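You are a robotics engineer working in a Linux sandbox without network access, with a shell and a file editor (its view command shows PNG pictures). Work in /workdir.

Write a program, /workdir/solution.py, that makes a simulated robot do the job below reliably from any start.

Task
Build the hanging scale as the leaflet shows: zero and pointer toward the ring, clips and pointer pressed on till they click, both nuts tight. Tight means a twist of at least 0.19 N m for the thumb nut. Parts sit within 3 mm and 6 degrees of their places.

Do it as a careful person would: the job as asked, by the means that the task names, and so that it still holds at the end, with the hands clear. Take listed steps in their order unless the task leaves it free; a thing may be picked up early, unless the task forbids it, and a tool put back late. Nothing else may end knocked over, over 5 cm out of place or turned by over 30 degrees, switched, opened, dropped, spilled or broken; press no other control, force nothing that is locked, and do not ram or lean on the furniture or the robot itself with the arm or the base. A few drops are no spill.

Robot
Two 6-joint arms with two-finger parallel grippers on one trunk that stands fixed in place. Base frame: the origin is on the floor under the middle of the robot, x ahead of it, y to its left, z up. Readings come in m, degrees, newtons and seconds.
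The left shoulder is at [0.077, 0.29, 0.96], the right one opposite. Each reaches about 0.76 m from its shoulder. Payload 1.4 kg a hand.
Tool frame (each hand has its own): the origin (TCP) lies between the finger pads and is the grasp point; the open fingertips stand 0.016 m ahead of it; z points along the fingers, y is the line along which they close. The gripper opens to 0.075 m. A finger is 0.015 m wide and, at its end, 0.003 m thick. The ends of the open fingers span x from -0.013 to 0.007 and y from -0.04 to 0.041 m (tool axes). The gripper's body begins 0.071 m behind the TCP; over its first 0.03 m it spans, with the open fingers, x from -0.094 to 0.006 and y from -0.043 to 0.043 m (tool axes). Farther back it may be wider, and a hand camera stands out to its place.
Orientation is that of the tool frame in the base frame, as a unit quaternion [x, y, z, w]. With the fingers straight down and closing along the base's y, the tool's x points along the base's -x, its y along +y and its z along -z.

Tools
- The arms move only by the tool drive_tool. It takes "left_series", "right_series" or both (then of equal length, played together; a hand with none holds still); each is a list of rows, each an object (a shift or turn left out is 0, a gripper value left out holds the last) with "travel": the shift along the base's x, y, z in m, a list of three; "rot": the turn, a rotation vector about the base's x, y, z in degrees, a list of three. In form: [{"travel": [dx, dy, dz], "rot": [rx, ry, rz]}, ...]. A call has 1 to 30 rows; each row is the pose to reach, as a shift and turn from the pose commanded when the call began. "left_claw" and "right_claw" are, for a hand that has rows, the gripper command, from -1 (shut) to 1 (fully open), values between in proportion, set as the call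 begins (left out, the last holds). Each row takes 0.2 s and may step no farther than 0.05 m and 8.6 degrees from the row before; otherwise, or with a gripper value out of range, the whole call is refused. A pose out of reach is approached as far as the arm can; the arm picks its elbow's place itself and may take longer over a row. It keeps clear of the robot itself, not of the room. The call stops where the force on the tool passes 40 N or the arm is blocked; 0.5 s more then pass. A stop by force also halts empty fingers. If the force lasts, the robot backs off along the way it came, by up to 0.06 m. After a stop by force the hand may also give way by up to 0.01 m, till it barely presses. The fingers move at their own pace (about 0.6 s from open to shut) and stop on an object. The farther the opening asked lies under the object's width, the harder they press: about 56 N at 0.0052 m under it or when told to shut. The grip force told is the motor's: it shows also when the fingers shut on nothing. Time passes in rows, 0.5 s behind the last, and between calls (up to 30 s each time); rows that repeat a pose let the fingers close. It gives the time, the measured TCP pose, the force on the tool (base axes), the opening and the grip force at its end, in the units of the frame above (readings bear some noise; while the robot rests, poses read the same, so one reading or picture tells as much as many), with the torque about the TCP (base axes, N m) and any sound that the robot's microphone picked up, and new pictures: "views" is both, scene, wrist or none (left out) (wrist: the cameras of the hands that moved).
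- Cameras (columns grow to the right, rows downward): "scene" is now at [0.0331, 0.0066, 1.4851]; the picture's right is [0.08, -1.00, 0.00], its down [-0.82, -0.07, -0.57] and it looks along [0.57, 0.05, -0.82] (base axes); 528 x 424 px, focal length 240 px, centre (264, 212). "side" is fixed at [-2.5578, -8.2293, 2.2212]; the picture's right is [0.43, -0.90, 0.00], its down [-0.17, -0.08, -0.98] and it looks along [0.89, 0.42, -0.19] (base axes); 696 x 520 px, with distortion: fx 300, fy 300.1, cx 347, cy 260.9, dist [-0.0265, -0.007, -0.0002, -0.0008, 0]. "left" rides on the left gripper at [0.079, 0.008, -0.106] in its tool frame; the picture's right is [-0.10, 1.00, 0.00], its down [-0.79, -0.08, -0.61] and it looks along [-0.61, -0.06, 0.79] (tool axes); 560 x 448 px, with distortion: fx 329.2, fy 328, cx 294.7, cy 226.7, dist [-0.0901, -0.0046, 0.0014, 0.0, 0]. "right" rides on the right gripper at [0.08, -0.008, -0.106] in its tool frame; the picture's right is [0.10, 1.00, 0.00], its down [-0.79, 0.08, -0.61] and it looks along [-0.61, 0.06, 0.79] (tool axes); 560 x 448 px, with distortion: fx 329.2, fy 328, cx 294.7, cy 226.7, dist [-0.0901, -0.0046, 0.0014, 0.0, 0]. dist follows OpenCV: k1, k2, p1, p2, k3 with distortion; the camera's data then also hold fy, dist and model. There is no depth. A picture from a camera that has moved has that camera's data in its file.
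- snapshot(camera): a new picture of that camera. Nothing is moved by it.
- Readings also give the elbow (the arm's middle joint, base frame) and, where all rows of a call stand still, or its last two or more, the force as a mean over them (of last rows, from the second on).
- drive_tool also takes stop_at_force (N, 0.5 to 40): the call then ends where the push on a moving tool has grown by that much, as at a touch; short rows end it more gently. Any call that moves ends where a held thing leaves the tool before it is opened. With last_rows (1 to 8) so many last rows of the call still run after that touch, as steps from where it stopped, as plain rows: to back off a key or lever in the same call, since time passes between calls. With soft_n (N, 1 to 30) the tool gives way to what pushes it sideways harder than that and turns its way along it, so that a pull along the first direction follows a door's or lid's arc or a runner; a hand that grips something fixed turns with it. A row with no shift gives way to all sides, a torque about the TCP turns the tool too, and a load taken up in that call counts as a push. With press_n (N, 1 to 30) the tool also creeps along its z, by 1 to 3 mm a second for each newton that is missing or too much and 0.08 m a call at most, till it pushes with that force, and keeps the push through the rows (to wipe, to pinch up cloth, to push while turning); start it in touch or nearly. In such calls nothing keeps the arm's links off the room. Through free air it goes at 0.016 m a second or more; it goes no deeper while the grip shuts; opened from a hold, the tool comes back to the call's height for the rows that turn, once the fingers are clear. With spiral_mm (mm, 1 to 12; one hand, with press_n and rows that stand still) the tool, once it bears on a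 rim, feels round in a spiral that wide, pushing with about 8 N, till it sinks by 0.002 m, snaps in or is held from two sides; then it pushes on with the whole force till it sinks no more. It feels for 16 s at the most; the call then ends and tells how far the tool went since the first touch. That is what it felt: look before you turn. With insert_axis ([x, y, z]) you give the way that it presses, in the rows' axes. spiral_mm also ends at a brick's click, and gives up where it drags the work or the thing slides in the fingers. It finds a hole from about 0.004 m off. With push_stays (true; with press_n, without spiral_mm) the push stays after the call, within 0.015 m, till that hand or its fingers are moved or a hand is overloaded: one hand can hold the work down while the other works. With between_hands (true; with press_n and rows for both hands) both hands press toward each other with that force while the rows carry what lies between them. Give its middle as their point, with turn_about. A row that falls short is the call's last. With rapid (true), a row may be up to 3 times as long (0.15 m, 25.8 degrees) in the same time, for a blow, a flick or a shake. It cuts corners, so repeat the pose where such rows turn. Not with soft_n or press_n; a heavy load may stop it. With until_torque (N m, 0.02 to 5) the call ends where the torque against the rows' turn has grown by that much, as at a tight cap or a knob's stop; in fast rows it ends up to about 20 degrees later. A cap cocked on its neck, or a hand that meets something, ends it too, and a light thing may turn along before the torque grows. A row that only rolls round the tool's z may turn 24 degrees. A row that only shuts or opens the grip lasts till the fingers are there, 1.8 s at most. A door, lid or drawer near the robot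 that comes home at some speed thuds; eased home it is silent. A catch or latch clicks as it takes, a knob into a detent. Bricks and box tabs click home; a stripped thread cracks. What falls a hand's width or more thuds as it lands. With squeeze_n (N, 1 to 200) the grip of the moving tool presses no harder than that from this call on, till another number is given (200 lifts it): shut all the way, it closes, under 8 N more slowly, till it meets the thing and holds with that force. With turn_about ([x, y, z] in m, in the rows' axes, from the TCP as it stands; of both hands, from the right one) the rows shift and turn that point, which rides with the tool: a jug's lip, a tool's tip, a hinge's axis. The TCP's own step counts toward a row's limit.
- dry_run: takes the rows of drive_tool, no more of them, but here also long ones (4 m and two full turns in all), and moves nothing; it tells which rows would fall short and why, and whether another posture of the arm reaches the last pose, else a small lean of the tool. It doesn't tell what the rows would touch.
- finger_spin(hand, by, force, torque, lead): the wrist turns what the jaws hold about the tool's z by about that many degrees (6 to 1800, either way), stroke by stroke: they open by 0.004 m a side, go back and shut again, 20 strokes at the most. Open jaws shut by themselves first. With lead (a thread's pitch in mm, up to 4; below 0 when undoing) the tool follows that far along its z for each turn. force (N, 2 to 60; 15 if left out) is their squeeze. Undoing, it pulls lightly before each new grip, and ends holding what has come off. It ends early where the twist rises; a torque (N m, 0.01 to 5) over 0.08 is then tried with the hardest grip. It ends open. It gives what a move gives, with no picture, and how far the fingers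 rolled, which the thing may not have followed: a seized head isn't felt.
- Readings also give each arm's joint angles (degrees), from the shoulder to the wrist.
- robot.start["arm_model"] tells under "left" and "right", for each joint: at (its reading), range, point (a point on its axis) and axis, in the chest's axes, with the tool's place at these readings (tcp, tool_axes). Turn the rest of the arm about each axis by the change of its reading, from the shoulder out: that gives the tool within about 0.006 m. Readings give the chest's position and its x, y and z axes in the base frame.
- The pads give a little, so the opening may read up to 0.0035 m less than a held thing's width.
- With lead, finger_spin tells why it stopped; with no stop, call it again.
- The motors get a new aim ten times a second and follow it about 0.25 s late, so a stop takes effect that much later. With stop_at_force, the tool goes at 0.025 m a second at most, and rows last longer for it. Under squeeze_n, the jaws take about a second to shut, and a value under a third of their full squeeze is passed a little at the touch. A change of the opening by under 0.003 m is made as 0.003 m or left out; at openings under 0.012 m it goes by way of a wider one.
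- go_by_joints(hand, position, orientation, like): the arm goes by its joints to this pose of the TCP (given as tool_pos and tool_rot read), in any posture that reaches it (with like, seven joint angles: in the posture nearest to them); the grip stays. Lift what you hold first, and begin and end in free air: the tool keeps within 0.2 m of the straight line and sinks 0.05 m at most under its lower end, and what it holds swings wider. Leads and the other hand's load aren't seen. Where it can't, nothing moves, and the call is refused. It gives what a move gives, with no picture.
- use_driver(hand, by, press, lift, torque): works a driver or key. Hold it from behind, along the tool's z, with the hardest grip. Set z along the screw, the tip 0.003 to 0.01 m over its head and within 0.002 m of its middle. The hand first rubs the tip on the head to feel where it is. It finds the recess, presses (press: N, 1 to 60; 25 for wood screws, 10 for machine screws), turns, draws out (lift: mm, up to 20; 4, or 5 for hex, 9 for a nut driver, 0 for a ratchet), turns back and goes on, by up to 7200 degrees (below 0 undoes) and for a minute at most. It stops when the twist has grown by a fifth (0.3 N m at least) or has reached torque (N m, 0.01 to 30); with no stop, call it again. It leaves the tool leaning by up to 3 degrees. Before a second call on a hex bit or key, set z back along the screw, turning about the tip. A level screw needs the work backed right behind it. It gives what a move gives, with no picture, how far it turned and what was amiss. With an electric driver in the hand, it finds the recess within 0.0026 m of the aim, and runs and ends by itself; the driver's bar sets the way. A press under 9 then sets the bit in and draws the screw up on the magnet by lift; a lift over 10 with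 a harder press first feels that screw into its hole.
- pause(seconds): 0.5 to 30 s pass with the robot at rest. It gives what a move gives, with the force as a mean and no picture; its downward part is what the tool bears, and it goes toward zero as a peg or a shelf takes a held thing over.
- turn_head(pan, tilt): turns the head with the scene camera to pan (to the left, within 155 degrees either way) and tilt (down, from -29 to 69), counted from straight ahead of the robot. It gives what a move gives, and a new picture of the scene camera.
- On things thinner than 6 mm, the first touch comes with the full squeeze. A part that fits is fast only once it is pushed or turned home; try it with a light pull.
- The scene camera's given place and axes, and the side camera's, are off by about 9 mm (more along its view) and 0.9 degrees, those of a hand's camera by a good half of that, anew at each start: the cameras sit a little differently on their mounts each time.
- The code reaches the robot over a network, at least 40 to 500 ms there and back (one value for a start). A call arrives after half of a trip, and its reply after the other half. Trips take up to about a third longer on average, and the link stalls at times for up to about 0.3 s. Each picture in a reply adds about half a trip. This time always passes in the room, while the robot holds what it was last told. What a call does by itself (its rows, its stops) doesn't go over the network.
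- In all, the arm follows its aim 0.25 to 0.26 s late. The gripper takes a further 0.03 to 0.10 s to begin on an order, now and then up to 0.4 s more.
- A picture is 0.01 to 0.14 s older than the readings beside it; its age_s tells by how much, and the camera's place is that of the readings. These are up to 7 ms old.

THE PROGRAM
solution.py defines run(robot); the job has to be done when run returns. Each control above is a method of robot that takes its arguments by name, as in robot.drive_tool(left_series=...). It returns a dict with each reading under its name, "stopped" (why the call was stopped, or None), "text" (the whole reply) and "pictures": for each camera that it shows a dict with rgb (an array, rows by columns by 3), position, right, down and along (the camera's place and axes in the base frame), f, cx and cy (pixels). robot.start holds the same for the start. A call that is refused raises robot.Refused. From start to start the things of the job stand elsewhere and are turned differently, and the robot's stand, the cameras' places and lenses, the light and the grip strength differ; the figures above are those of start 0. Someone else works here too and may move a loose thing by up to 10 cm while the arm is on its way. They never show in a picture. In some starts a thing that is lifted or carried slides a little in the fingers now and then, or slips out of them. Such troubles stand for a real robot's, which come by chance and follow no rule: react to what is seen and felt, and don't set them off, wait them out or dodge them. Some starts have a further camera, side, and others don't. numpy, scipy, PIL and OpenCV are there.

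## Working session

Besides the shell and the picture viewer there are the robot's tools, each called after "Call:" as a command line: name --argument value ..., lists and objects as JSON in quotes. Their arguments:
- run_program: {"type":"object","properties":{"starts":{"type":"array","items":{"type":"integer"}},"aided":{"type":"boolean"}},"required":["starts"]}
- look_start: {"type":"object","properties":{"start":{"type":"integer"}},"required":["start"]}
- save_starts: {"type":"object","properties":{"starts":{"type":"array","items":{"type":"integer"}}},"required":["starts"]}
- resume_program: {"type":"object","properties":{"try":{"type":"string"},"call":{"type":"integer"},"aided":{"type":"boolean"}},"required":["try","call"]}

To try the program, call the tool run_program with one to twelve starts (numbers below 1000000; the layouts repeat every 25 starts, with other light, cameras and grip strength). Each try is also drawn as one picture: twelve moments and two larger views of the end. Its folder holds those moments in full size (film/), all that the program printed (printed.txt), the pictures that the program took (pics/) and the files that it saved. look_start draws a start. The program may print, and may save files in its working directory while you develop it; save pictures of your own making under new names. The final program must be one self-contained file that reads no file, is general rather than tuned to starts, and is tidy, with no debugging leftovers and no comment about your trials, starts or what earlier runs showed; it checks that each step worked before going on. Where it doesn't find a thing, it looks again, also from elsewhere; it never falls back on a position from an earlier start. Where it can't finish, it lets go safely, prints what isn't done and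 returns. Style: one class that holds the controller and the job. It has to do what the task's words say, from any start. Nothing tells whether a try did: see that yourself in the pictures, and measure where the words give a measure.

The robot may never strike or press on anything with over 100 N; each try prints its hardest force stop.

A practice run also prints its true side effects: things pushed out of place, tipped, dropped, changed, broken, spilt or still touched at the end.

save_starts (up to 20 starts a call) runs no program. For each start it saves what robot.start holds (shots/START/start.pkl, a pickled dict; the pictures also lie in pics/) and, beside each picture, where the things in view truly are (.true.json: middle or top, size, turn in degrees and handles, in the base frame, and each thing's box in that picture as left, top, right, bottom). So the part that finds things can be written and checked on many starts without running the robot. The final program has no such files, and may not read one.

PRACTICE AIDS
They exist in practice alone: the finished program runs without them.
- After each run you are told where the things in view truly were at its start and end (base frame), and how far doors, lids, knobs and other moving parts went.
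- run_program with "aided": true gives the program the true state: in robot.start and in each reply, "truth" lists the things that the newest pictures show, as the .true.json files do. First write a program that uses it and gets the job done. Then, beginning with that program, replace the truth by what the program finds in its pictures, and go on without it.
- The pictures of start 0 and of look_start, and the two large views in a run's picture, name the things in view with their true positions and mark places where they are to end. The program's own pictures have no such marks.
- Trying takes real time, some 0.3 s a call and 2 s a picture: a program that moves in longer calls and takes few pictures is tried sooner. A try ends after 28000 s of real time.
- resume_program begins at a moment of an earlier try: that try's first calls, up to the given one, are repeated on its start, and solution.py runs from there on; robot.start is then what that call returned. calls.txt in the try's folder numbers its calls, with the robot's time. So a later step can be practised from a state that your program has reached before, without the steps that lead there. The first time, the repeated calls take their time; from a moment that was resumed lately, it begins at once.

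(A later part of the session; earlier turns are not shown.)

```bash
cd /workdir && cat src/p5.py
```

```text
    # ------------------------------------------------------------ searching the bench

    def on_bench(self, point, margin):
        inward = cv2.pointPolygonTest(self.edge, (float(point[0]), float(point[1])), True)
        return inward > margin and not self.tall[cells(point[:2])]

    def chart(self, view):
        """Notes what a view shows of the bench: its top, its edge, the leaflet on it, and what has been in sight."""
        p = carry(inv(self.camera(view)), np.c_[CHART.reshape(-1, 2), np.full(CHART[..., 0].size, self.bench)])
        shown = inside(view, p) & (length(p) < (0.65 if view['hand'] else 2))
        if self.scenery(view):
            shown[shown] = ~np.isin(cast(self.scenery(view), unit(p[shown]))[2], [MATERIALS.index('hand'), MATERIALS.index('blue')])
        shown, uv = cv2.erode(shown.reshape(CHART.shape[:2]).astype(np.uint8), disc(1)), project(view, p).reshape(CHART.shape)
        for material, count in self.counts.items():
            count += shown * sample(coloured(view, material).astype(np.float32), uv)
        self.unseen &= ~((shown > 0) & (length(p) < 0.5).reshape(shown.shape))
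        green, brown, pale = self.counts.values()
        top = cv2.morphologyEx(np.uint8(green > 0.5 + 2 * (brown + pale)), cv2.MORPH_OPEN, disc(2))
        if top.any():
            self.edge = cv2.convexHull(np.float32(CHART[top > 0]))
            self.top = cv2.fillConvexPoly(0 * top, cv2.convexHull(cv2.findNonZero(top)), 1) > 0
        tall, white = 0 * top, cv2.morphologyEx(np.uint8(self.top & (pale > 0.5 + green)), cv2.MORPH_CLOSE, disc(2))
        for patch in cv2.findContours(cv2.morphologyEx(white, cv2.MORPH_OPEN, disc(4)), cv2.RETR_EXTERNAL, cv2.CHAIN_APPROX_SIMPLE)[0]:
            if cv2.contourArea(cv2.convexHull(patch)) * (4 * CELL) ** 2 > 0.03:
                cv2.fillConvexPoly(tall, cv2.convexHull(patch), 1)
        self.tall = cv2.resize(tall, MAP_SIZE[::-1], interpolation=cv2.INTER_NEAREST) > 0

    def signs(self, view, material, without):
        """+1 where a view shows a material, -1 where it doesn't, 0 where the fingers or known things of that colour are."""
        mask = coloured(view, material)
        signs, scene = np.where(mask, 1, -1).astype(np.float32), self.scenery(view, without)
        if scene:
            pixels = sparse_pixels(view)
            _, _, met, body = cast(scene, rays_at(view, pixels))
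            like = [MATERIALS.index(m) for m in ([*GREYS, 'glass'] if material in GREYS else [material]) + ['hand']]
            known = (np.isin(met, like) & (body >= 0)).reshape(pixels.shape[:2]).astype(np.uint8)
            signs[cv2.resize(cv2.dilate(known, disc(1)), mask.shape[::-1], interpolation=cv2.INTER_NEAREST) > 0] = 0
        return signs

    def inland(self, view):
        """For each pixel, how far from the bench's edge it looks; 0 beyond that, where the floor may pass for a dull part."""
        C, pixels = self.camera(view), sparse_pixels(view)
        rays = rays_at(view, pixels) @ C[:3, :3].T
        points = C[:3, 3] + rays * (self.bench - C[2, 3]) / np.minimum(rays[:, 2:], -0.01)
        return cv2.resize(self.inward()[square(points)].reshape(pixels.shape[:2]), view['rgb'].shape[1::-1])

    def spot(self, view, kind, ground, without=()):
        """Likely parts of a kind in a view, best first: a score and possible poses. ground: the heights they may lie on."""
        material = MATERIALS[SHAPES[kind][0]['material']]
        signs, depth = self.signs(view, material, without), self.inland(view) if material in DULL else 1
        signs *= depth > 0
        blobs = cv2.morphologyEx(np.uint8((signs > 0) & (depth > 0.012)), cv2.MORPH_OPEN, disc(1))
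        _, _, boxes, centres = cv2.connectedComponentsWithStats(blobs)
        C, poses, found = self.camera(view), rests(kind, 15 if kind in ROUND else 90 if kind == 'dial' else 7.5), []
        to_camera, feet = inv(C), FLESH[kind] if kind == 'bridge' else (POINTS[kind] + MIDDLE[kind]) / 2

        def laid(i, pixel, floor):
            ray = C[:3, :3] @ rays_at(view, pixel)[0]
            point = C[:3, 3] + ray * (floor + middle(kind, poses[i])[2] - C[2, 3]) / min(ray[2], -0.05)
            return frame((*point[:2], floor)) @ poses[i]

        def support(i, pixel, floor):
            for _ in range(2):
                floor = np.percentile(ground[cells(carry(laid(i, pixel, floor), feet)[:, :2])], 95 if kind == 'bridge' else 70)
            return floor

        for (x, y, w, h, area), centre in zip(boxes[1:], centres[1:]):
            if area < 30:
                continue
            hollow = kind == 'cover'  # a ring's match overshoots while its distance is wrong, so it gets shorter steps
            centre = np.array([x + w / 2, y + h / 2]) if hollow else centre
            floor = support(0, centre, self.bench)
            place = middle(kind, laid(0, centre, floor))
            if view['hand'] and length(place - C[:3, 3]) > 0.6 or not self.on_bench(place, -0.012) or self.reaches(place[:2]).min() > 0.88:
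                continue
            if not 0.4 < area / max((stencil(view, kind, to_camera @ laid(0, centre, floor))[0] > 0).sum(), 1) < 4:
                continue
            tried, size = [(0, centre, i) for i in range(len(poses))], max(w, h)
            for part, keep in [(5, 24), (8, 12), (8, 12), (12, 8), (20, 4)] if hollow else [(3, 12 if size > 100 else 6), (8, 4), (20, 4)]:
                matches = [match(view, signs, kind, to_camera @ laid(i, pixel, floor), size // part + 4) for _, pixel, i in tried]
                tried = [(score, at + 0.45 * hollow * (pixel - at), i) for (score, at), (_, pixel, i) in zip(matches, tried)]
                tried.sort(key=lambda t: -t[0])
                tried = [t for n, t in enumerate(tried) if n < keep or kind in ROUND and t[2] < 2]
            if tried[0][0] > 0.4:
                near = [t for t in tried if t[0] > tried[0][0] - 0.2] if kind in ROUND else tried[:1]
                found.append((tried[0][0], [laid(i, pixel, support(i, pixel, floor)) for _, pixel, i in near]))
        return sorted(found, key=lambda f: -f[0])

    def ground(self, without=()):
        """The heights of what loose parts may lie on."""
        return self.terrain(self.loose() + [self.case] * (self.site is None) + list(without), 0)

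    def confirm(self, view, thing, poses, ground):
        """The best fit of a part that lies about in one of these poses, flat on the bench or on something else."""
        kind, fits = thing['kind'], []
        for T in poses:
            heights = ground[cells(carry(T, MIDDLE[kind] + 1.3 * (POINTS[kind] - MIDDLE[kind]))[:, :2])]
            even = np.ptp(heights) < MM or kind == 'board'
            fits.append(self.see(view, thing, (4, 2, 1.5, 5) if even else (5, 5, 12, 8), 6, T))
            if not even and kind not in ROUND and fits[-1]['share'] < 0.8:
                fits.append(self.see(view, thing, (6, 3, 4, 8), 12, propped(kind, T, ground)))
        found = max(fits, key=lambda found: found['count'] * (2 - 1 / max(found['share'], 0.1)) + 5 * (found['T'][2, 2] > 0.9))
        return found if found['headed'] or kind not in HEADINGS else dict(found, share=0)

    def detect(self, kind, view, expected):
        """Adds the missing parts of a kind that a view shows clearly. Gives the places that are worth a closer look."""
        ground, hints = self.ground(), []
        for score, poses in self.spot(view, kind, ground):
            place = middle(kind, poses[0])
            near = length(place - self.camera(view)[:3, 3]) < close_range(kind) + (0.06 if kind in ROUND else 0.1)
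            if score > 0.5 and near and len(self.all(kind)) < KIT[kind] and not self.known(kind, place, 0.014):
                found = self.confirm(view, dict(kind=kind), poses, ground)
                if found['share'] > 0.5 and score + found['share'] > (1.2 if length(place - expected) < 0.04 else 1.4):
                    self.add(kind, found['T'])
            hints.append((score, place))
        return hints

    def known(self, kind, point, radius):
        return any(length(point - middle(kind, self.pose(t))) < radius for t in self.all(kind))

    def glance(self, point, distance):
        """A view of a point on the bench by the nearer hand, from a new side; None if it is out of sight."""
        hand = min(HANDS, key=lambda hand: length(point - self.root[hand]))
        before = [view for view in self.views if length(view.get('target', 9) - point) < 0.05]
        view = self.look_at(hand, point, distance, before, 5)
        self.unseen &= length(CHART - point[:2]) > 0.04
        if view:
            self.views.append(dict(view, target=point))
            self.chart(self.views[-1])
            return self.views[-1]

    def blind_spot(self):
        """The middle of the largest patch of the bench in reach that hasn't been in sight, and how large it is (0 to 1)."""
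        reach = np.min([length(CHART - self.root[hand][:2]) for hand in HANDS], 0) < 0.77
        blind = self.unseen & self.top & reach & ~self.tall[cells(CHART)]
        amount = cv2.GaussianBlur(np.float32(blind), (0, 0), 11) * cv2.erode(np.uint8(blind), disc(1))
        return np.r_[CHART.reshape(-1, 2)[amount.argmax()], self.bench], amount.max()

    def find(self, kind, expected=np.zeros(3)):
        """Looks about till all parts of a kind are known: first where something like them showed, then where nothing has."""
        views, hints, tried, rounds = list(self.views), [], [], 0
        while len(self.all(kind)) < KIT[kind]:
            hints = [(score, p) for score, p in hints if not self.known(kind, p, 0.03)
                     and sum(length(p - q) < 0.03 for q in tried) < 1 + (score > 0.7) + rounds]
            (score, hint), (point, amount) = max(hints, key=lambda h: h[0], default=(0, None)), self.blind_spot()
            if score > 0.8 or not views and hints and (score > 0.55 or amount < 0.1):
                views.append(self.glance(hint, close_range(kind)))
                tried.append(hint)
            elif not views and amount > 0.01:
                views.append(self.glance(point, 0.27))
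            elif not views and self.site is not None and not self.level():
                self.add(kind, frame((*self.case['T'][:2, 3], self.bench)) @ rests(kind, 90)[0])
                raise Mishap(f'the {kind} seems to lie under the case')
            elif not views and rounds < 2:
                rounds, self.unseen[:] = rounds + 1, True
                if self.site is not None:
                    self.seek_case()
            elif not views:
                raise RuntimeError(f'no {kind} found')
            view = views.pop() if views else None
            hints += self.detect(kind, view, expected) if view else []

    def find_case(self):
        """Finds the case in its cradle roughly, with the head's camera or else with a hand's."""
        ground = np.full(MAP_SIZE, self.bench + CRADLE)
        for pan, tilt, y in ((0, 50, None), (0, 42, None), (0, 0, 0.1), (0, 0, -0.1), (25, 48, None), (-25, 48, None), (0, 0, 0.3)):
            if y is None:
                self.call('turn_head', pan=pan, tilt=tilt)
                view = self.look(None)
                self.chart(view)
            else:
                view = self.glance(np.array([0.58, y, self.bench]), 0.38)
            found = self.spot(view, 'case', ground) if view else []
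            if found and found[0][0] > 0.6:
                self.add('case', found[0][1][0])
                self.add('cradle', None)['seat'] = frame(-CRADLE * UP)
                return
        raise RuntimeError('no case found')

    def measure_arm(self, hand, count):
        """Looks at the case from several postures of an arm and calibrates by them."""
        views = []
        for distance in (0.3, 0.22, 0.34, 0.25) * 3:
            view = self.look_at(hand, carry(self.case['T'], (0, 0, 0.03)), distance, views, 4)
            if view is None:
                continue
            views.append(view)
            found = self.see(view, self.case, (8, 8, 2, 2), 25)
            for spin in (0, 7, -7, 0) if sum(s['hand'] == hand for s in self.sightings) < 2 else ():
                again = self.see(view, self.case, (25, 25, 6, 8), 60, found['T'] @ turn('z', spin))
                found = max(found, again, key=lambda found: found['share'])
            if found['share'] > 0.55 and found['count'] > 200:
                self.note_case(view, found)
                self.calibrate()
                count -= 1
            if count == 0:
                break
        return views

    def face_case(self, views):
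        """Tells the ring's side of the case from the hook's by its two pins, which stand at unlike distances."""
        votes = np.zeros(2)
        for view in views:
            seen = self.see(view, self.case, (3, 3, 1, 1), 6)['seen']
            for k, T in enumerate(seen @ turn('z', [0, 180])):
                rest = [(SHAPES['case'][:4] + SHAPES['case'][6:], T)] + self.scenery(view, [self.case])
                votes[k] += fit(view, SHAPES['case'][4:6], T, doubt(T, 0.3, 0.3, 0.1, 0.1), rest, (2,), spacing=1.0)['count']
        if votes[1] > votes[0]:
            self.marks[-1]['place'][2] += np.pi
            for sighting in self.sightings:
                sighting['seen'] = sighting['seen'] @ turn('z', 180)
            self.calibrate()

    def place_board(self):
        """Lays the board flat on the bench, and places it by the pinion if that stands on its pin: its ends seldom both show."""
        board, foot = self.all('board')[0], self.all('pinion')[0]['T'][:3, 3]
        poses = frame((*board['T'][:2, 3], self.bench)) @ turn('z', heading(board['T']) + np.array([0, 180]))
        board['T'] = min(poses, key=lambda T: length(carry(T, PEG) - foot))
        miss = carry(inv(board['T']), foot) - PEG
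        if abs(miss[0]) < 0.06 and abs(miss[1]) < 0.015:
            board['T'] = board['T'] @ frame(miss * (1, 1, 0))

    def note_bare(self):
        """Notes where nothing but the job's things is on the bench."""
        ours = cv2.dilate(np.uint8(self.terrain()[cells(CHART)] > self.bench + MM), disc(4))
        self.bare = cv2.morphologyEx(ours | (self.counts['bench'] > 0.5) | ~self.top, cv2.MORPH_CLOSE, disc(2)) > 0

    def survey(self):
        """Measures the cameras and the arms, and finds every part."""
        for hand in HANDS:
            for lift in (0, 0.03, -0.03, 0.06):
                self.park(hand, lift)
                if self.find_fingers(self.look(hand)):
                    break
            else:
                raise RuntimeError(f'the {hand} fingers were not made out')
        self.find_case()
        self.mark_case(CRADLE)
        for hand in HANDS:
            self.views += self.measure_arm(hand, 7)
        if min(sum(s['hand'] == hand for s in self.sightings) for hand in HANDS) < 3:
            raise RuntimeError('the case was not made out')
        self.face_case(self.views)
        self.all('cradle')[0].update(T=raised(self.case['T'], -CRADLE), seat=None)
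        for view in self.views:
            self.chart(view)
        while self.blind_spot()[1] > 0.45:
            self.glance(self.blind_spot()[0], 0.36)
        for kind in KIT:
            self.find(kind)
            if kind == 'pinion':
                self.place_board()
        self.views = []
        self.note_bare()
```

```bash
cd /workdir && cat src/p6.py
```

```text
    # ------------------------------------------------------------ planning

    def room(self, kind, tools, H, spare):
        """The cost of the gripper's nearness to things, for tool poses (rows) of each grasp (columns); nan: not asked for."""
        cost, widths = np.full(tools.shape[:2], np.inf), self.grasps[kind]['width']
        tight, loose = cv2.dilate(H, disc(1)), cv2.dilate(H, disc(4))
        for width in np.unique(widths):
            points, asked = gripper_points(max(width + spare, 13 * MM)), np.isfinite(tools[..., 0, 0]) & (widths == width)
            asked[asked] = clearance(tight, tools[asked], points) > 0
            margin = clearance(loose, tools[asked], points - np.outer(points[:, 2] < -0.03, (0, 0, -0.006)))
            cost[asked] = 1.5 * (margin < 0)
        return cost

    def handling(self, kind, poses, H):
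        """The cost of taking or leaving a part in these poses, by pose, hand and grasp."""
        tools = poses[:, None] @ self.grasps[kind]['tool']
        cost = np.stack([np.maximum(self.strain(hand, tools), self.strain(hand, raised(tools, 0.02))) for hand in HANDS], 1)
        cost += (np.maximum(slant(tools, GAZE) - 55, 0)[:, None] / 20) ** 2 + self.grasps[kind]['cost'] / 2
        tools[np.isinf(cost).all(1) | (tools[..., 2, 2] > -0.5)] = np.nan
        cost += (np.abs(poses[:, None, None, 1, 3]) - 0.45).clip(0) / 0.1
        cost += 4 * ~self.top[square(np.nan_to_num(tools[:, None, :, :2, 3]))] * (kind != 'case')
        return cost + self.room(kind, tools, H, SPARE)[:, None]

    def seat_room(self, kind, seat):
        """The cost, apart from the arms, of each grasp for fitting a part; by its alike poses in the case."""
        place, before = frame((0.5, 0, 0)), ORDER[:[k for k, _ in ORDER].index(kind) + (kind in ('spring', 'clip', 'nut'))]
        H = height_map([(SHAPES['case'], place)] + [(SHAPES[k], place @ SEATS[k][i]) for k, i in before if (k, i) != (kind, seat)], 0)
        poses = alike(kind, SEATS[kind][seat])
        tools = poses[:, None] @ self.grasps[kind]['tool']
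        tilt = slant(tools, UP)
        glancing = np.maximum(slant(tools, GAZE) - (62 if kind == 'cover' else 37), 0)
        if kind == 'nut':
            glancing += np.maximum(slant(tools, GAZE) - 14, 0) / 2
        cost = (glancing / 8) ** 2 + (tilt / (15 if kind in CLICKING else 25)) ** 2 + self.grasps[kind]['cost'] / 2
        tools[tilt > 40] = np.nan
        return poses, cost + self.room(kind, place @ tools, H, 6 * MM)

    def seating(self, kind, seat, cases):
        """The cost of fitting a part, by the case's pose, the part's alike pose, hand and grasp."""
        if (kind, seat) not in self.seats:
            self.seats[kind, seat] = self.seat_room(kind, seat)
        poses, fixed = self.seats[kind, seat]
        i, g = np.nonzero(np.isfinite(fixed))
        tools, cost = cases[:, None] @ (poses[i] @ self.grasps[kind]['tool'][g]), np.full((len(cases), len(poses), 2, fixed.shape[1]), np.inf, np.float32)
        for k, hand in enumerate(HANDS):
            cost[:, i, k, g] = fixed[i, g] + 3.5 * self.strain(hand, raised(tools, 0.025))
        return cost

    def spinning(self, index, cases):
        """The cost of turning a nut on its stud, by the case's pose, hand, length of stroke and first pose."""
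        strain = np.stack([self.strain(hand, cases[:, None] @ SEATS['nut'][index] @ SPINS) for hand in HANDS], 1)
        brink = 2.0 * np.isinf(strain)
        return np.stack([np.mean([np.roll(strain, -k, 2) for k in range(n + 1)], 0) + 16 / n - 1
                         + np.roll(brink, 1, 2) + np.roll(brink, -n - 1, 2) for n in STROKES], 2)

    def resting(self, thing):
        """A thing's pose, raised if it was seen sunk in what it lies on. A round part is laid exactly on that."""
        kind, T = thing['kind'], thing['T']
        if kind not in ROUND:
            points = carry(T, FLESH[kind][FLESH[kind][:, 2] < MM]) if kind == 'bridge' else carry(T, POINTS[kind])
            sunk = np.median(self.ground()[cells(points[:, :2])] - points[:, 2]) * (kind == 'bridge')
            return raised(T, max(0, self.bench - points[:, 2].min(), sunk * (sunk < 10 * MM)))
        T = tilted(kind, T, min(ROUND[kind], key=lambda rest: abs(rest - np.arccos(T[2, 2].clip(-1, 1)) / DEG)))
        sunk = np.median(self.ground()[cells(footprint(kind, T))]) - carry(T, POINTS[kind])[:, 2].min()
        return raised(T, sunk) if -7 * MM < sunk < 12 * MM else thing['T']

    def inward(self):
        """For each square of the chart, how far it lies from the bench's edge."""
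        return cv2.distanceTransform(np.uint8(self.top), cv2.DIST_L2, 3) * 4 * CELL

    def reaches(self, xy):
        return np.array([length(xy - self.root[hand][:2]) for hand in HANDS])

    def facing(self, hand, point):
        """The turn from straight ahead to where a point lies for an arm."""
        return turn('z', np.degrees(np.arctan2(*(point - self.root[hand])[1::-1])))

    def reserved(self, H):
        """A height map with the places added that are to stay free."""
        return np.maximum(np.maximum(H, height_map([(SITE, self.site)], 0)), self.kept)

    def free_places(self, kind, rest, H):
        """Poses in which a part can be put down on the bench with room around it: some for each hand, some for both."""
        wide, inward = kind in HANDLES, self.inward()
        bare = np.uint8((self.bare | wide & (inward < 0.02)) & (H[cells(CHART)] < self.bench + MM))
        room = cv2.distanceTransform(bare, cv2.DIST_L2, 3) * 4 * CELL
        grid = CHART[::2 - wide, ::4]
        grid = grid[(inward[square(grid)] > 0.045) & (self.reaches(grid).min(0) < 0.58)]
        i, j = square(grid[:, None] + footprint(kind, rest))
        room, shared = room[i, j].min(1), self.reaches(grid).max(0) < 0.56
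        for margin, borne in ((0.014, 0.72), (0.01, 0.7), (0.005, 0.66)):  # tighter only if no place suits both hands
            free = (room > margin) & (self.top[i, j].mean(1) > borne if wide else inward[i, j].min(1) > 0.02)
            if (free & shared).any() or not wide:
                break
        merit, picked = np.minimum(room, 0.05) - 0.3 * (np.abs(grid[:, 1]) - 0.45).clip(0), np.zeros((0, 2))
        for most, reach in zip((4, 9, 14), (self.reaches(grid).max(0), *self.reaches(grid))):
            for xy in grid[free][np.argsort((0.3 * np.abs(reach - 0.39) - merit)[free])]:
                if len(picked) < most and (length(picked - xy) > 0.055).all():
                    picked = np.vstack([picked, xy])
        return frame(np.c_[picked, np.full(len(picked), self.bench)]) @ rest

    def stopovers(self, kind, H):
        """Poses on the bench where a part can change hands or grasps: each as its alike poses, and their handling costs."""
        H, stops = cv2.dilate(self.reserved(H), disc(2)), []
        for rest in rests(kind, 30):
            poses = np.array([alike(kind, T) for T in self.free_places(kind, rest, H)])
            if len(poses):
                cost = self.handling(kind, poses.reshape(-1, 4, 4), H)
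                stops += zip(poses, np.float32(cost).reshape(*poses.shape[:2], *cost.shape[1:]))
        return stops

    def route(self, thing, final, direct=True, without=()):
        """The first move of the best way to the final costs (by hand and grasp): its cost, hand, grasp, and the part's
        pose before and after; the last is None if the move is the final one."""
        kind, H = thing['kind'], self.terrain([thing, *without])
        poses = alike(kind, self.resting(thing))
        first, via, straight = self.handling(kind, poses, H) + thing['misses'], final + np.inf, final + (0 if direct else np.inf)
        if kind != 'case' and (first + straight).min() > first.min() + final.min() + STOPOVER:
            stops = self.stopovers(kind, H)
            through = np.array([cost.min(0) for _, cost in stops]).reshape(-1, *final.shape) + thing['misses'] / 2
            for _ in range(3 if kind in ROUND else 2):
                rest = (through + np.minimum(final, via)).min((1, 2)) + STOPOVER
                via = (through + rest[:, None, None]).min(0, initial=np.inf)
        total = first + np.minimum(straight, via)
        i, hand, grasp = np.unravel_index(total.argmin(), total.shape)
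        goal = None
        if via[hand, grasp] < straight[hand, grasp]:
            goals, costs = stops[(through[:, hand, grasp] + rest).argmin()]
            goal = goals[costs[:, hand, grasp].argmin()]
        return total.min(), HANDS[hand], grasp, poses[i], goal

    def in_the_way(self, thing, spots):
        """Whether a loose part lies too near to the scale, for each of some poses of the case."""
        x, y = np.abs((inv(spots) @ np.pad(footprint(thing['kind'], thing['T']), ((0, 0), (0, 2)), constant_values=1).T)[:, :2]).swapaxes(0, 1)
        return ((np.hypot(x, y) < 0.108) | (x < 0.03) & (y < 0.152) | (y < 0.032) & (x < 0.138)).any(1)

    def work_spot(self, steps):
        """The pose of the case on the bench that suits these steps best."""
        loose = self.loose()
        H = self.terrain(loose + [self.case])
        grid = CHART[::2, ::4][self.inward()[::2, ::4] > 0.06]
        grid = grid[(self.reaches(grid).min(0) < 0.52) & (self.reaches(grid).max(0) < 0.7)]
        grid = grid[self.level() | (length(grid - self.case['T'][:2, 3]) > 0.19)]
        spots = (frame(np.c_[grid, np.full(len(grid), self.bench)])[:, None] @ turn('z', np.arange(0, 360, 15))).reshape(-1, 4, 4)
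        shape = np.vstack([POINTS['case']] + [carry(SEATS[kind][0], POINTS[kind]) for kind in ('hook bar', 'hanger')])
        spots = spots[clearance(cv2.dilate(H, disc(7)), spots, shape[length(shape[:, :2]) > 0.084] + 0.5 * MM * UP) > 0]
        cost = (0.085 - self.inward()[square(spots[:, :2, 3])]).clip(0) / 0.012
        cost += CLEARING * sum(self.in_the_way(thing, spots) for thing in loose)
        for kind, seat in steps:
            takes = [self.handling(kind, alike(kind, self.resting(t)), H).min(0) for t in loose if t['kind'] == kind]
            take = takes[seat % len(takes)]
            take = np.minimum(take - min(take.min(), 99), STOPOVER + 2)
            for n in range(0, len(spots), 100):
                some = spots[n:n + 100]
                cost[n:n + 100] += np.minimum((self.seating(kind, seat, some) + take).min((1, 2, 3)), 99)
                if kind == 'nut':
                    stud = (some @ SEATS[kind][seat])[:, :2, 3]
                    overhang = cv2.distanceTransform(np.uint8(~self.top), cv2.DIST_L2, 3)[square(stud)] * 4 * CELL
                    cost[n:n + 100] += np.minimum(self.spinning(seat, some).min((1, 2, 3)), 30) + overhang / 0.02
        best = np.argsort(cost)[:400]
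        cost = cost[best] + (self.handling('case', self.resting(self.case)[None], H) + self.handling('case', spots[best], H)).min((1, 2))
        for (kind, seat), push in product(steps, turn('z', [0, 90, 180, 270])[:, :3, 0] * 0.01):  # the case may get pushed a little
            if kind == 'nut':
                cost += 2 * np.isinf(self.spinning(seat, frame(push) @ spots[best]).min((1, 2, 3)))
        if not np.isfinite(cost.min(initial=np.inf)):
            raise RuntimeError('there is no place to work at')
        return spots[best[cost.argmin()]]

    def nips(self, thing, most):
        """Ways to close the fingers round a small part however it lies: cost, hand, tool pose and opening.

        One fingertip may be higher than the other by at most that share of the part's height."""
        kind, T, H, ground = thing['kind'], self.resting(thing), self.terrain([thing]), self.ground()
        centre, tall, tight, loose = middle(kind, T), np.ptp(carry(T, POINTS[kind])[:, 2]), cv2.dilate(H, disc(1)), cv2.dilate(H, disc(4))
        for hand, short in product(HANDS, (0, 0.15, 0.3, 0.45) if kind == 'nut' else (0, 0.15)):
            tools = self.facing(hand, centre) @ PRODS
            line = unit(tools[:, :3, 1] * (1, 1, 0))
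            span, along = line @ (carry(T, POINTS[kind]) - centre).T, np.abs(line @ T[:3, 2])
            tools[:, :3, 3] = centre + line * (span.max(1) + span.min(1))[:, None] / 2 - tools[:, :3, :3] @ (TIP + (short * tall - 3 * MM) * UP)
            openings = np.ptp(span, axis=1) + SPARE
            aslant = np.abs(tools[:, 2, 1]) * (openings - 7 * MM) / tall
            cost = 3 * np.maximum(self.strain(hand, tools), self.strain(hand, raised(tools, 0.025))) + (slant(tools, UP) / 45) ** 2
            cost += np.where(aslant < most, 12 * aslant ** 2, np.inf) + 30 * short ** 2 + 12 * along * (1 - along)
            for k in np.argsort(cost)[:min(np.isfinite(cost).sum(), 150)]:
                points = gripper_points(openings[k], 6)
                tool = raised(tools[k:k + 1], max(MM - clearance(ground, tools[k:k + 1], points[points[:, 2] > 0])[0], 0))
                if clearance(tight, tool, points)[0] > 0:
                    yield cost[k] + 1.5 * (clearance(loose, tool, points)[0] < 0), hand, tool[0], openings[k]

    def landing(self, thing, hand, tool, opening):
        """A pose, at the same slant as this one, in which the tool can set a nipped part down in easy reach; or None."""
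        kind, T = thing['kind'], self.resting(thing)
        H = cv2.dilate(self.reserved(self.terrain([thing])), disc(6))
        rest = frame(-np.r_[middle(kind, T)[:2], carry(T, POINTS[kind])[:, 2].min()]) @ T
        places = self.free_places(kind, rest, H) @ inv(rest)
        tools = (places[:, None] @ turn('z', np.arange(0, 360, 15)) @ rest @ inv(T) @ tool).reshape(-1, 4, 4)
        cost = self.strain(hand, tools) + 20 * np.abs(self.reaches(tools[:, :2, 3]).min(0) - 0.4)
        cost[clearance(H, tools, gripper_points(opening)) < 0] = np.inf
        return tools[cost.argmin()] if np.isfinite(cost).any() else None

    def rakes(self, thing):
        """Ways to pull a small part in under fingers that slant over it, as drags() gives them. One that rolls follows half the way."""
        kind, T, H, points = thing['kind'], self.resting(thing), cv2.dilate(self.terrain([thing]), disc(1)), gripper_points(0, 2)
        own, top = height_map([(SHAPES[kind], T)], self.bench), carry(T, POINTS[kind])
        top, centre = top[top[:, 2] > top[:, 2].max() - 2.5 * MM], middle(kind, T)
        for hand, beyond in product(HANDS, (12 * MM, 8 * MM, 4 * MM)):
            tools = self.facing(hand, centre) @ PRODS
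            tools = tools[(slant(tools, UP) > 45) & (np.abs(tools[:, 2, :2]).min(1) < 0.25)]
            ways = unit(tools[:, :3, 2] * (1, 1, 0))
            far = top.mean(0) + ways * ((ways @ (top - top.mean(0)).T).max(1, keepdims=True) + beyond)
            tools[:, :3, 3] = far - tools[:, :3, :3] @ (TIP - (3 * MM, 0, 0))
            tools = raised(tools, -clearance(own, tools, points))
            cost = 3 * self.strain(hand, tools) + 10 * np.abs(tools[:, 2, :2]).min(1) - beyond / (2 * MM) + 8
            for k in np.nonzero(np.isfinite(cost))[0]:
                rolls = length(np.cross(T[:3, 2] * (1, 1, 0), ways[k])) > 0.7
                for way in (2 * beyond + 6 * MM,) if rolls else (0.02, 0.035, 0.05):
                    path, after = frame(np.outer(np.linspace(0, -way, 8), ways[k])) @ tools[k], frame(-ways[k] * way / (1 + rolls)) @ T
                    if clearance(H, path, points).min() > 0 and (H[cells(footprint(kind, after))] < own.max() - 0.01).all():
                        yield hand, path[0], path[-1], after, cost[k]

    def drags(self, thing):
        """Ways to draw a part along under a fingertip: hand, the tool's first and last pose, the part's pose after, cost.

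        A bridge that leans on something is drawn off it."""
        kind, T = thing['kind'], self.resting(thing)
        H, slope, leaning = cv2.dilate(self.terrain([thing]), disc(3)), unit(T[:3, 2] * (1, 1, 0) + 1e-9), kind == 'bridge' and T[2, 2] < 0.95
        if leaning:
            T = frame((*middle(kind, T)[:2], carry(T, POINTS[kind])[:, 2].min())) @ turn('z', heading(T))
        own = height_map([(SHAPES[kind][:1 if kind == 'spring' else None], T)], self.bench)
        wide, points = cv2.dilate(H, disc(5)), gripper_points(0)
        wide += np.where(wide > self.bench + MM, 8 * MM, 2 * MM)
        tips, body, margin = points[points[:, 2] > 0.011], points[points[:, 2] < -0.053], 0.03 if kind in ROUND else 0.05

        def risk(tools):
            return np.where(clearance(H, tools, points) > 0, 4.0 * (clearance(wide, tools, body) < 0), np.inf)

        def crowded(pose):
            return (H[cells(footprint(kind, pose))] > carry(T, POINTS[kind])[:, 2].min() + 3 * MM).mean()

        handles = carry(T, EYES if kind == 'spring' else np.unique([p[:3] for p in PINCHES[kind] + HANDLES.get(kind, [])], axis=0) * MM)
        handles[:, 2] = np.maximum(cv2.dilate(own, disc(3)), self.ground() + 1.5 * MM)[cells(handles[:, :2])]
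        for hand in HANDS:
            for handle in handles[length(handles - self.root[hand]) < 0.8]:
                tools, way = self.facing(hand, handle) @ PRODS, heading(self.facing(hand, handle))
                lows = tips @ np.swapaxes(tools[:, :3, :3], 1, 2)
                low = lows[..., 2] < lows[..., 2].min(1, keepdims=True) + MM
                tools[:, :3, 3] = handle - (lows * low[..., None]).sum(1) / low.sum(1)[:, None]
                cost = self.strain(hand, tools) + (slant(tools, UP) / 45) ** 2 + 5 * sum(length(p - handle) < 0.025 for p in thing['drawn'])
                tools, cost = tools[np.isfinite(cost)], cost[np.isfinite(cost)]
                near = np.where(clearance(own, tools, points) > -1.5 * MM, risk(tools), np.inf)
                order = np.argsort(cost + near)[:min(np.isfinite(near).sum(), 12)]
                tools, cost, near = tools[order], cost[order], near[order]
                for angle in np.radians(way + 180 + np.arange(-90, 91, 22.5)) if len(tools) else ():
                    step, after, at, worst = 0.015 * np.array([np.cos(angle), np.sin(angle), 0]), T, handle, near
                    if leaning and step @ slope > 0.013:
                        yield hand, tools[0], frame(step) @ tools[0], frame(step) @ T, cost[0] + near[0]
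                    for n in () if leaning else range(1, 11):
                        after, at, ends = trailed(kind, after, at, step), at + step, frame(n * step) @ tools
                        worst = np.where(np.isfinite(self.strain(hand, ends)), np.maximum(worst, risk(ends)), np.inf)
                        if np.isinf(worst).all() or crowded(after) > crowded(T) * (n < 3) or not self.on_bench(middle(kind, after), margin):
                            break
                        if n % 2 == 0 and not crowded(after):
                            k = (cost + worst).argmin()
                            yield hand, tools[k], ends[k], after, cost[k] + worst[k] + 0.1 * n

    def remoteness(self, H):
        """For each square of the chart, how far a part has to be drawn from there, round obstacles, to be in easy reach."""
        steps = np.where(cv2.dilate(H[cells(CHART)], disc(6)) > self.bench + 3 * MM, 4, 1) * 4 * CELL
        far = np.where(self.reaches(CHART).min(0) < 0.56, 0, 9.0)
        for _ in range(80):
            far = np.minimum(far, np.minimum(cv2.erode(far, disc(1)) + steps, cv2.erode(far, np.ones((3, 3))) + 1.4 * steps))
        return far
```

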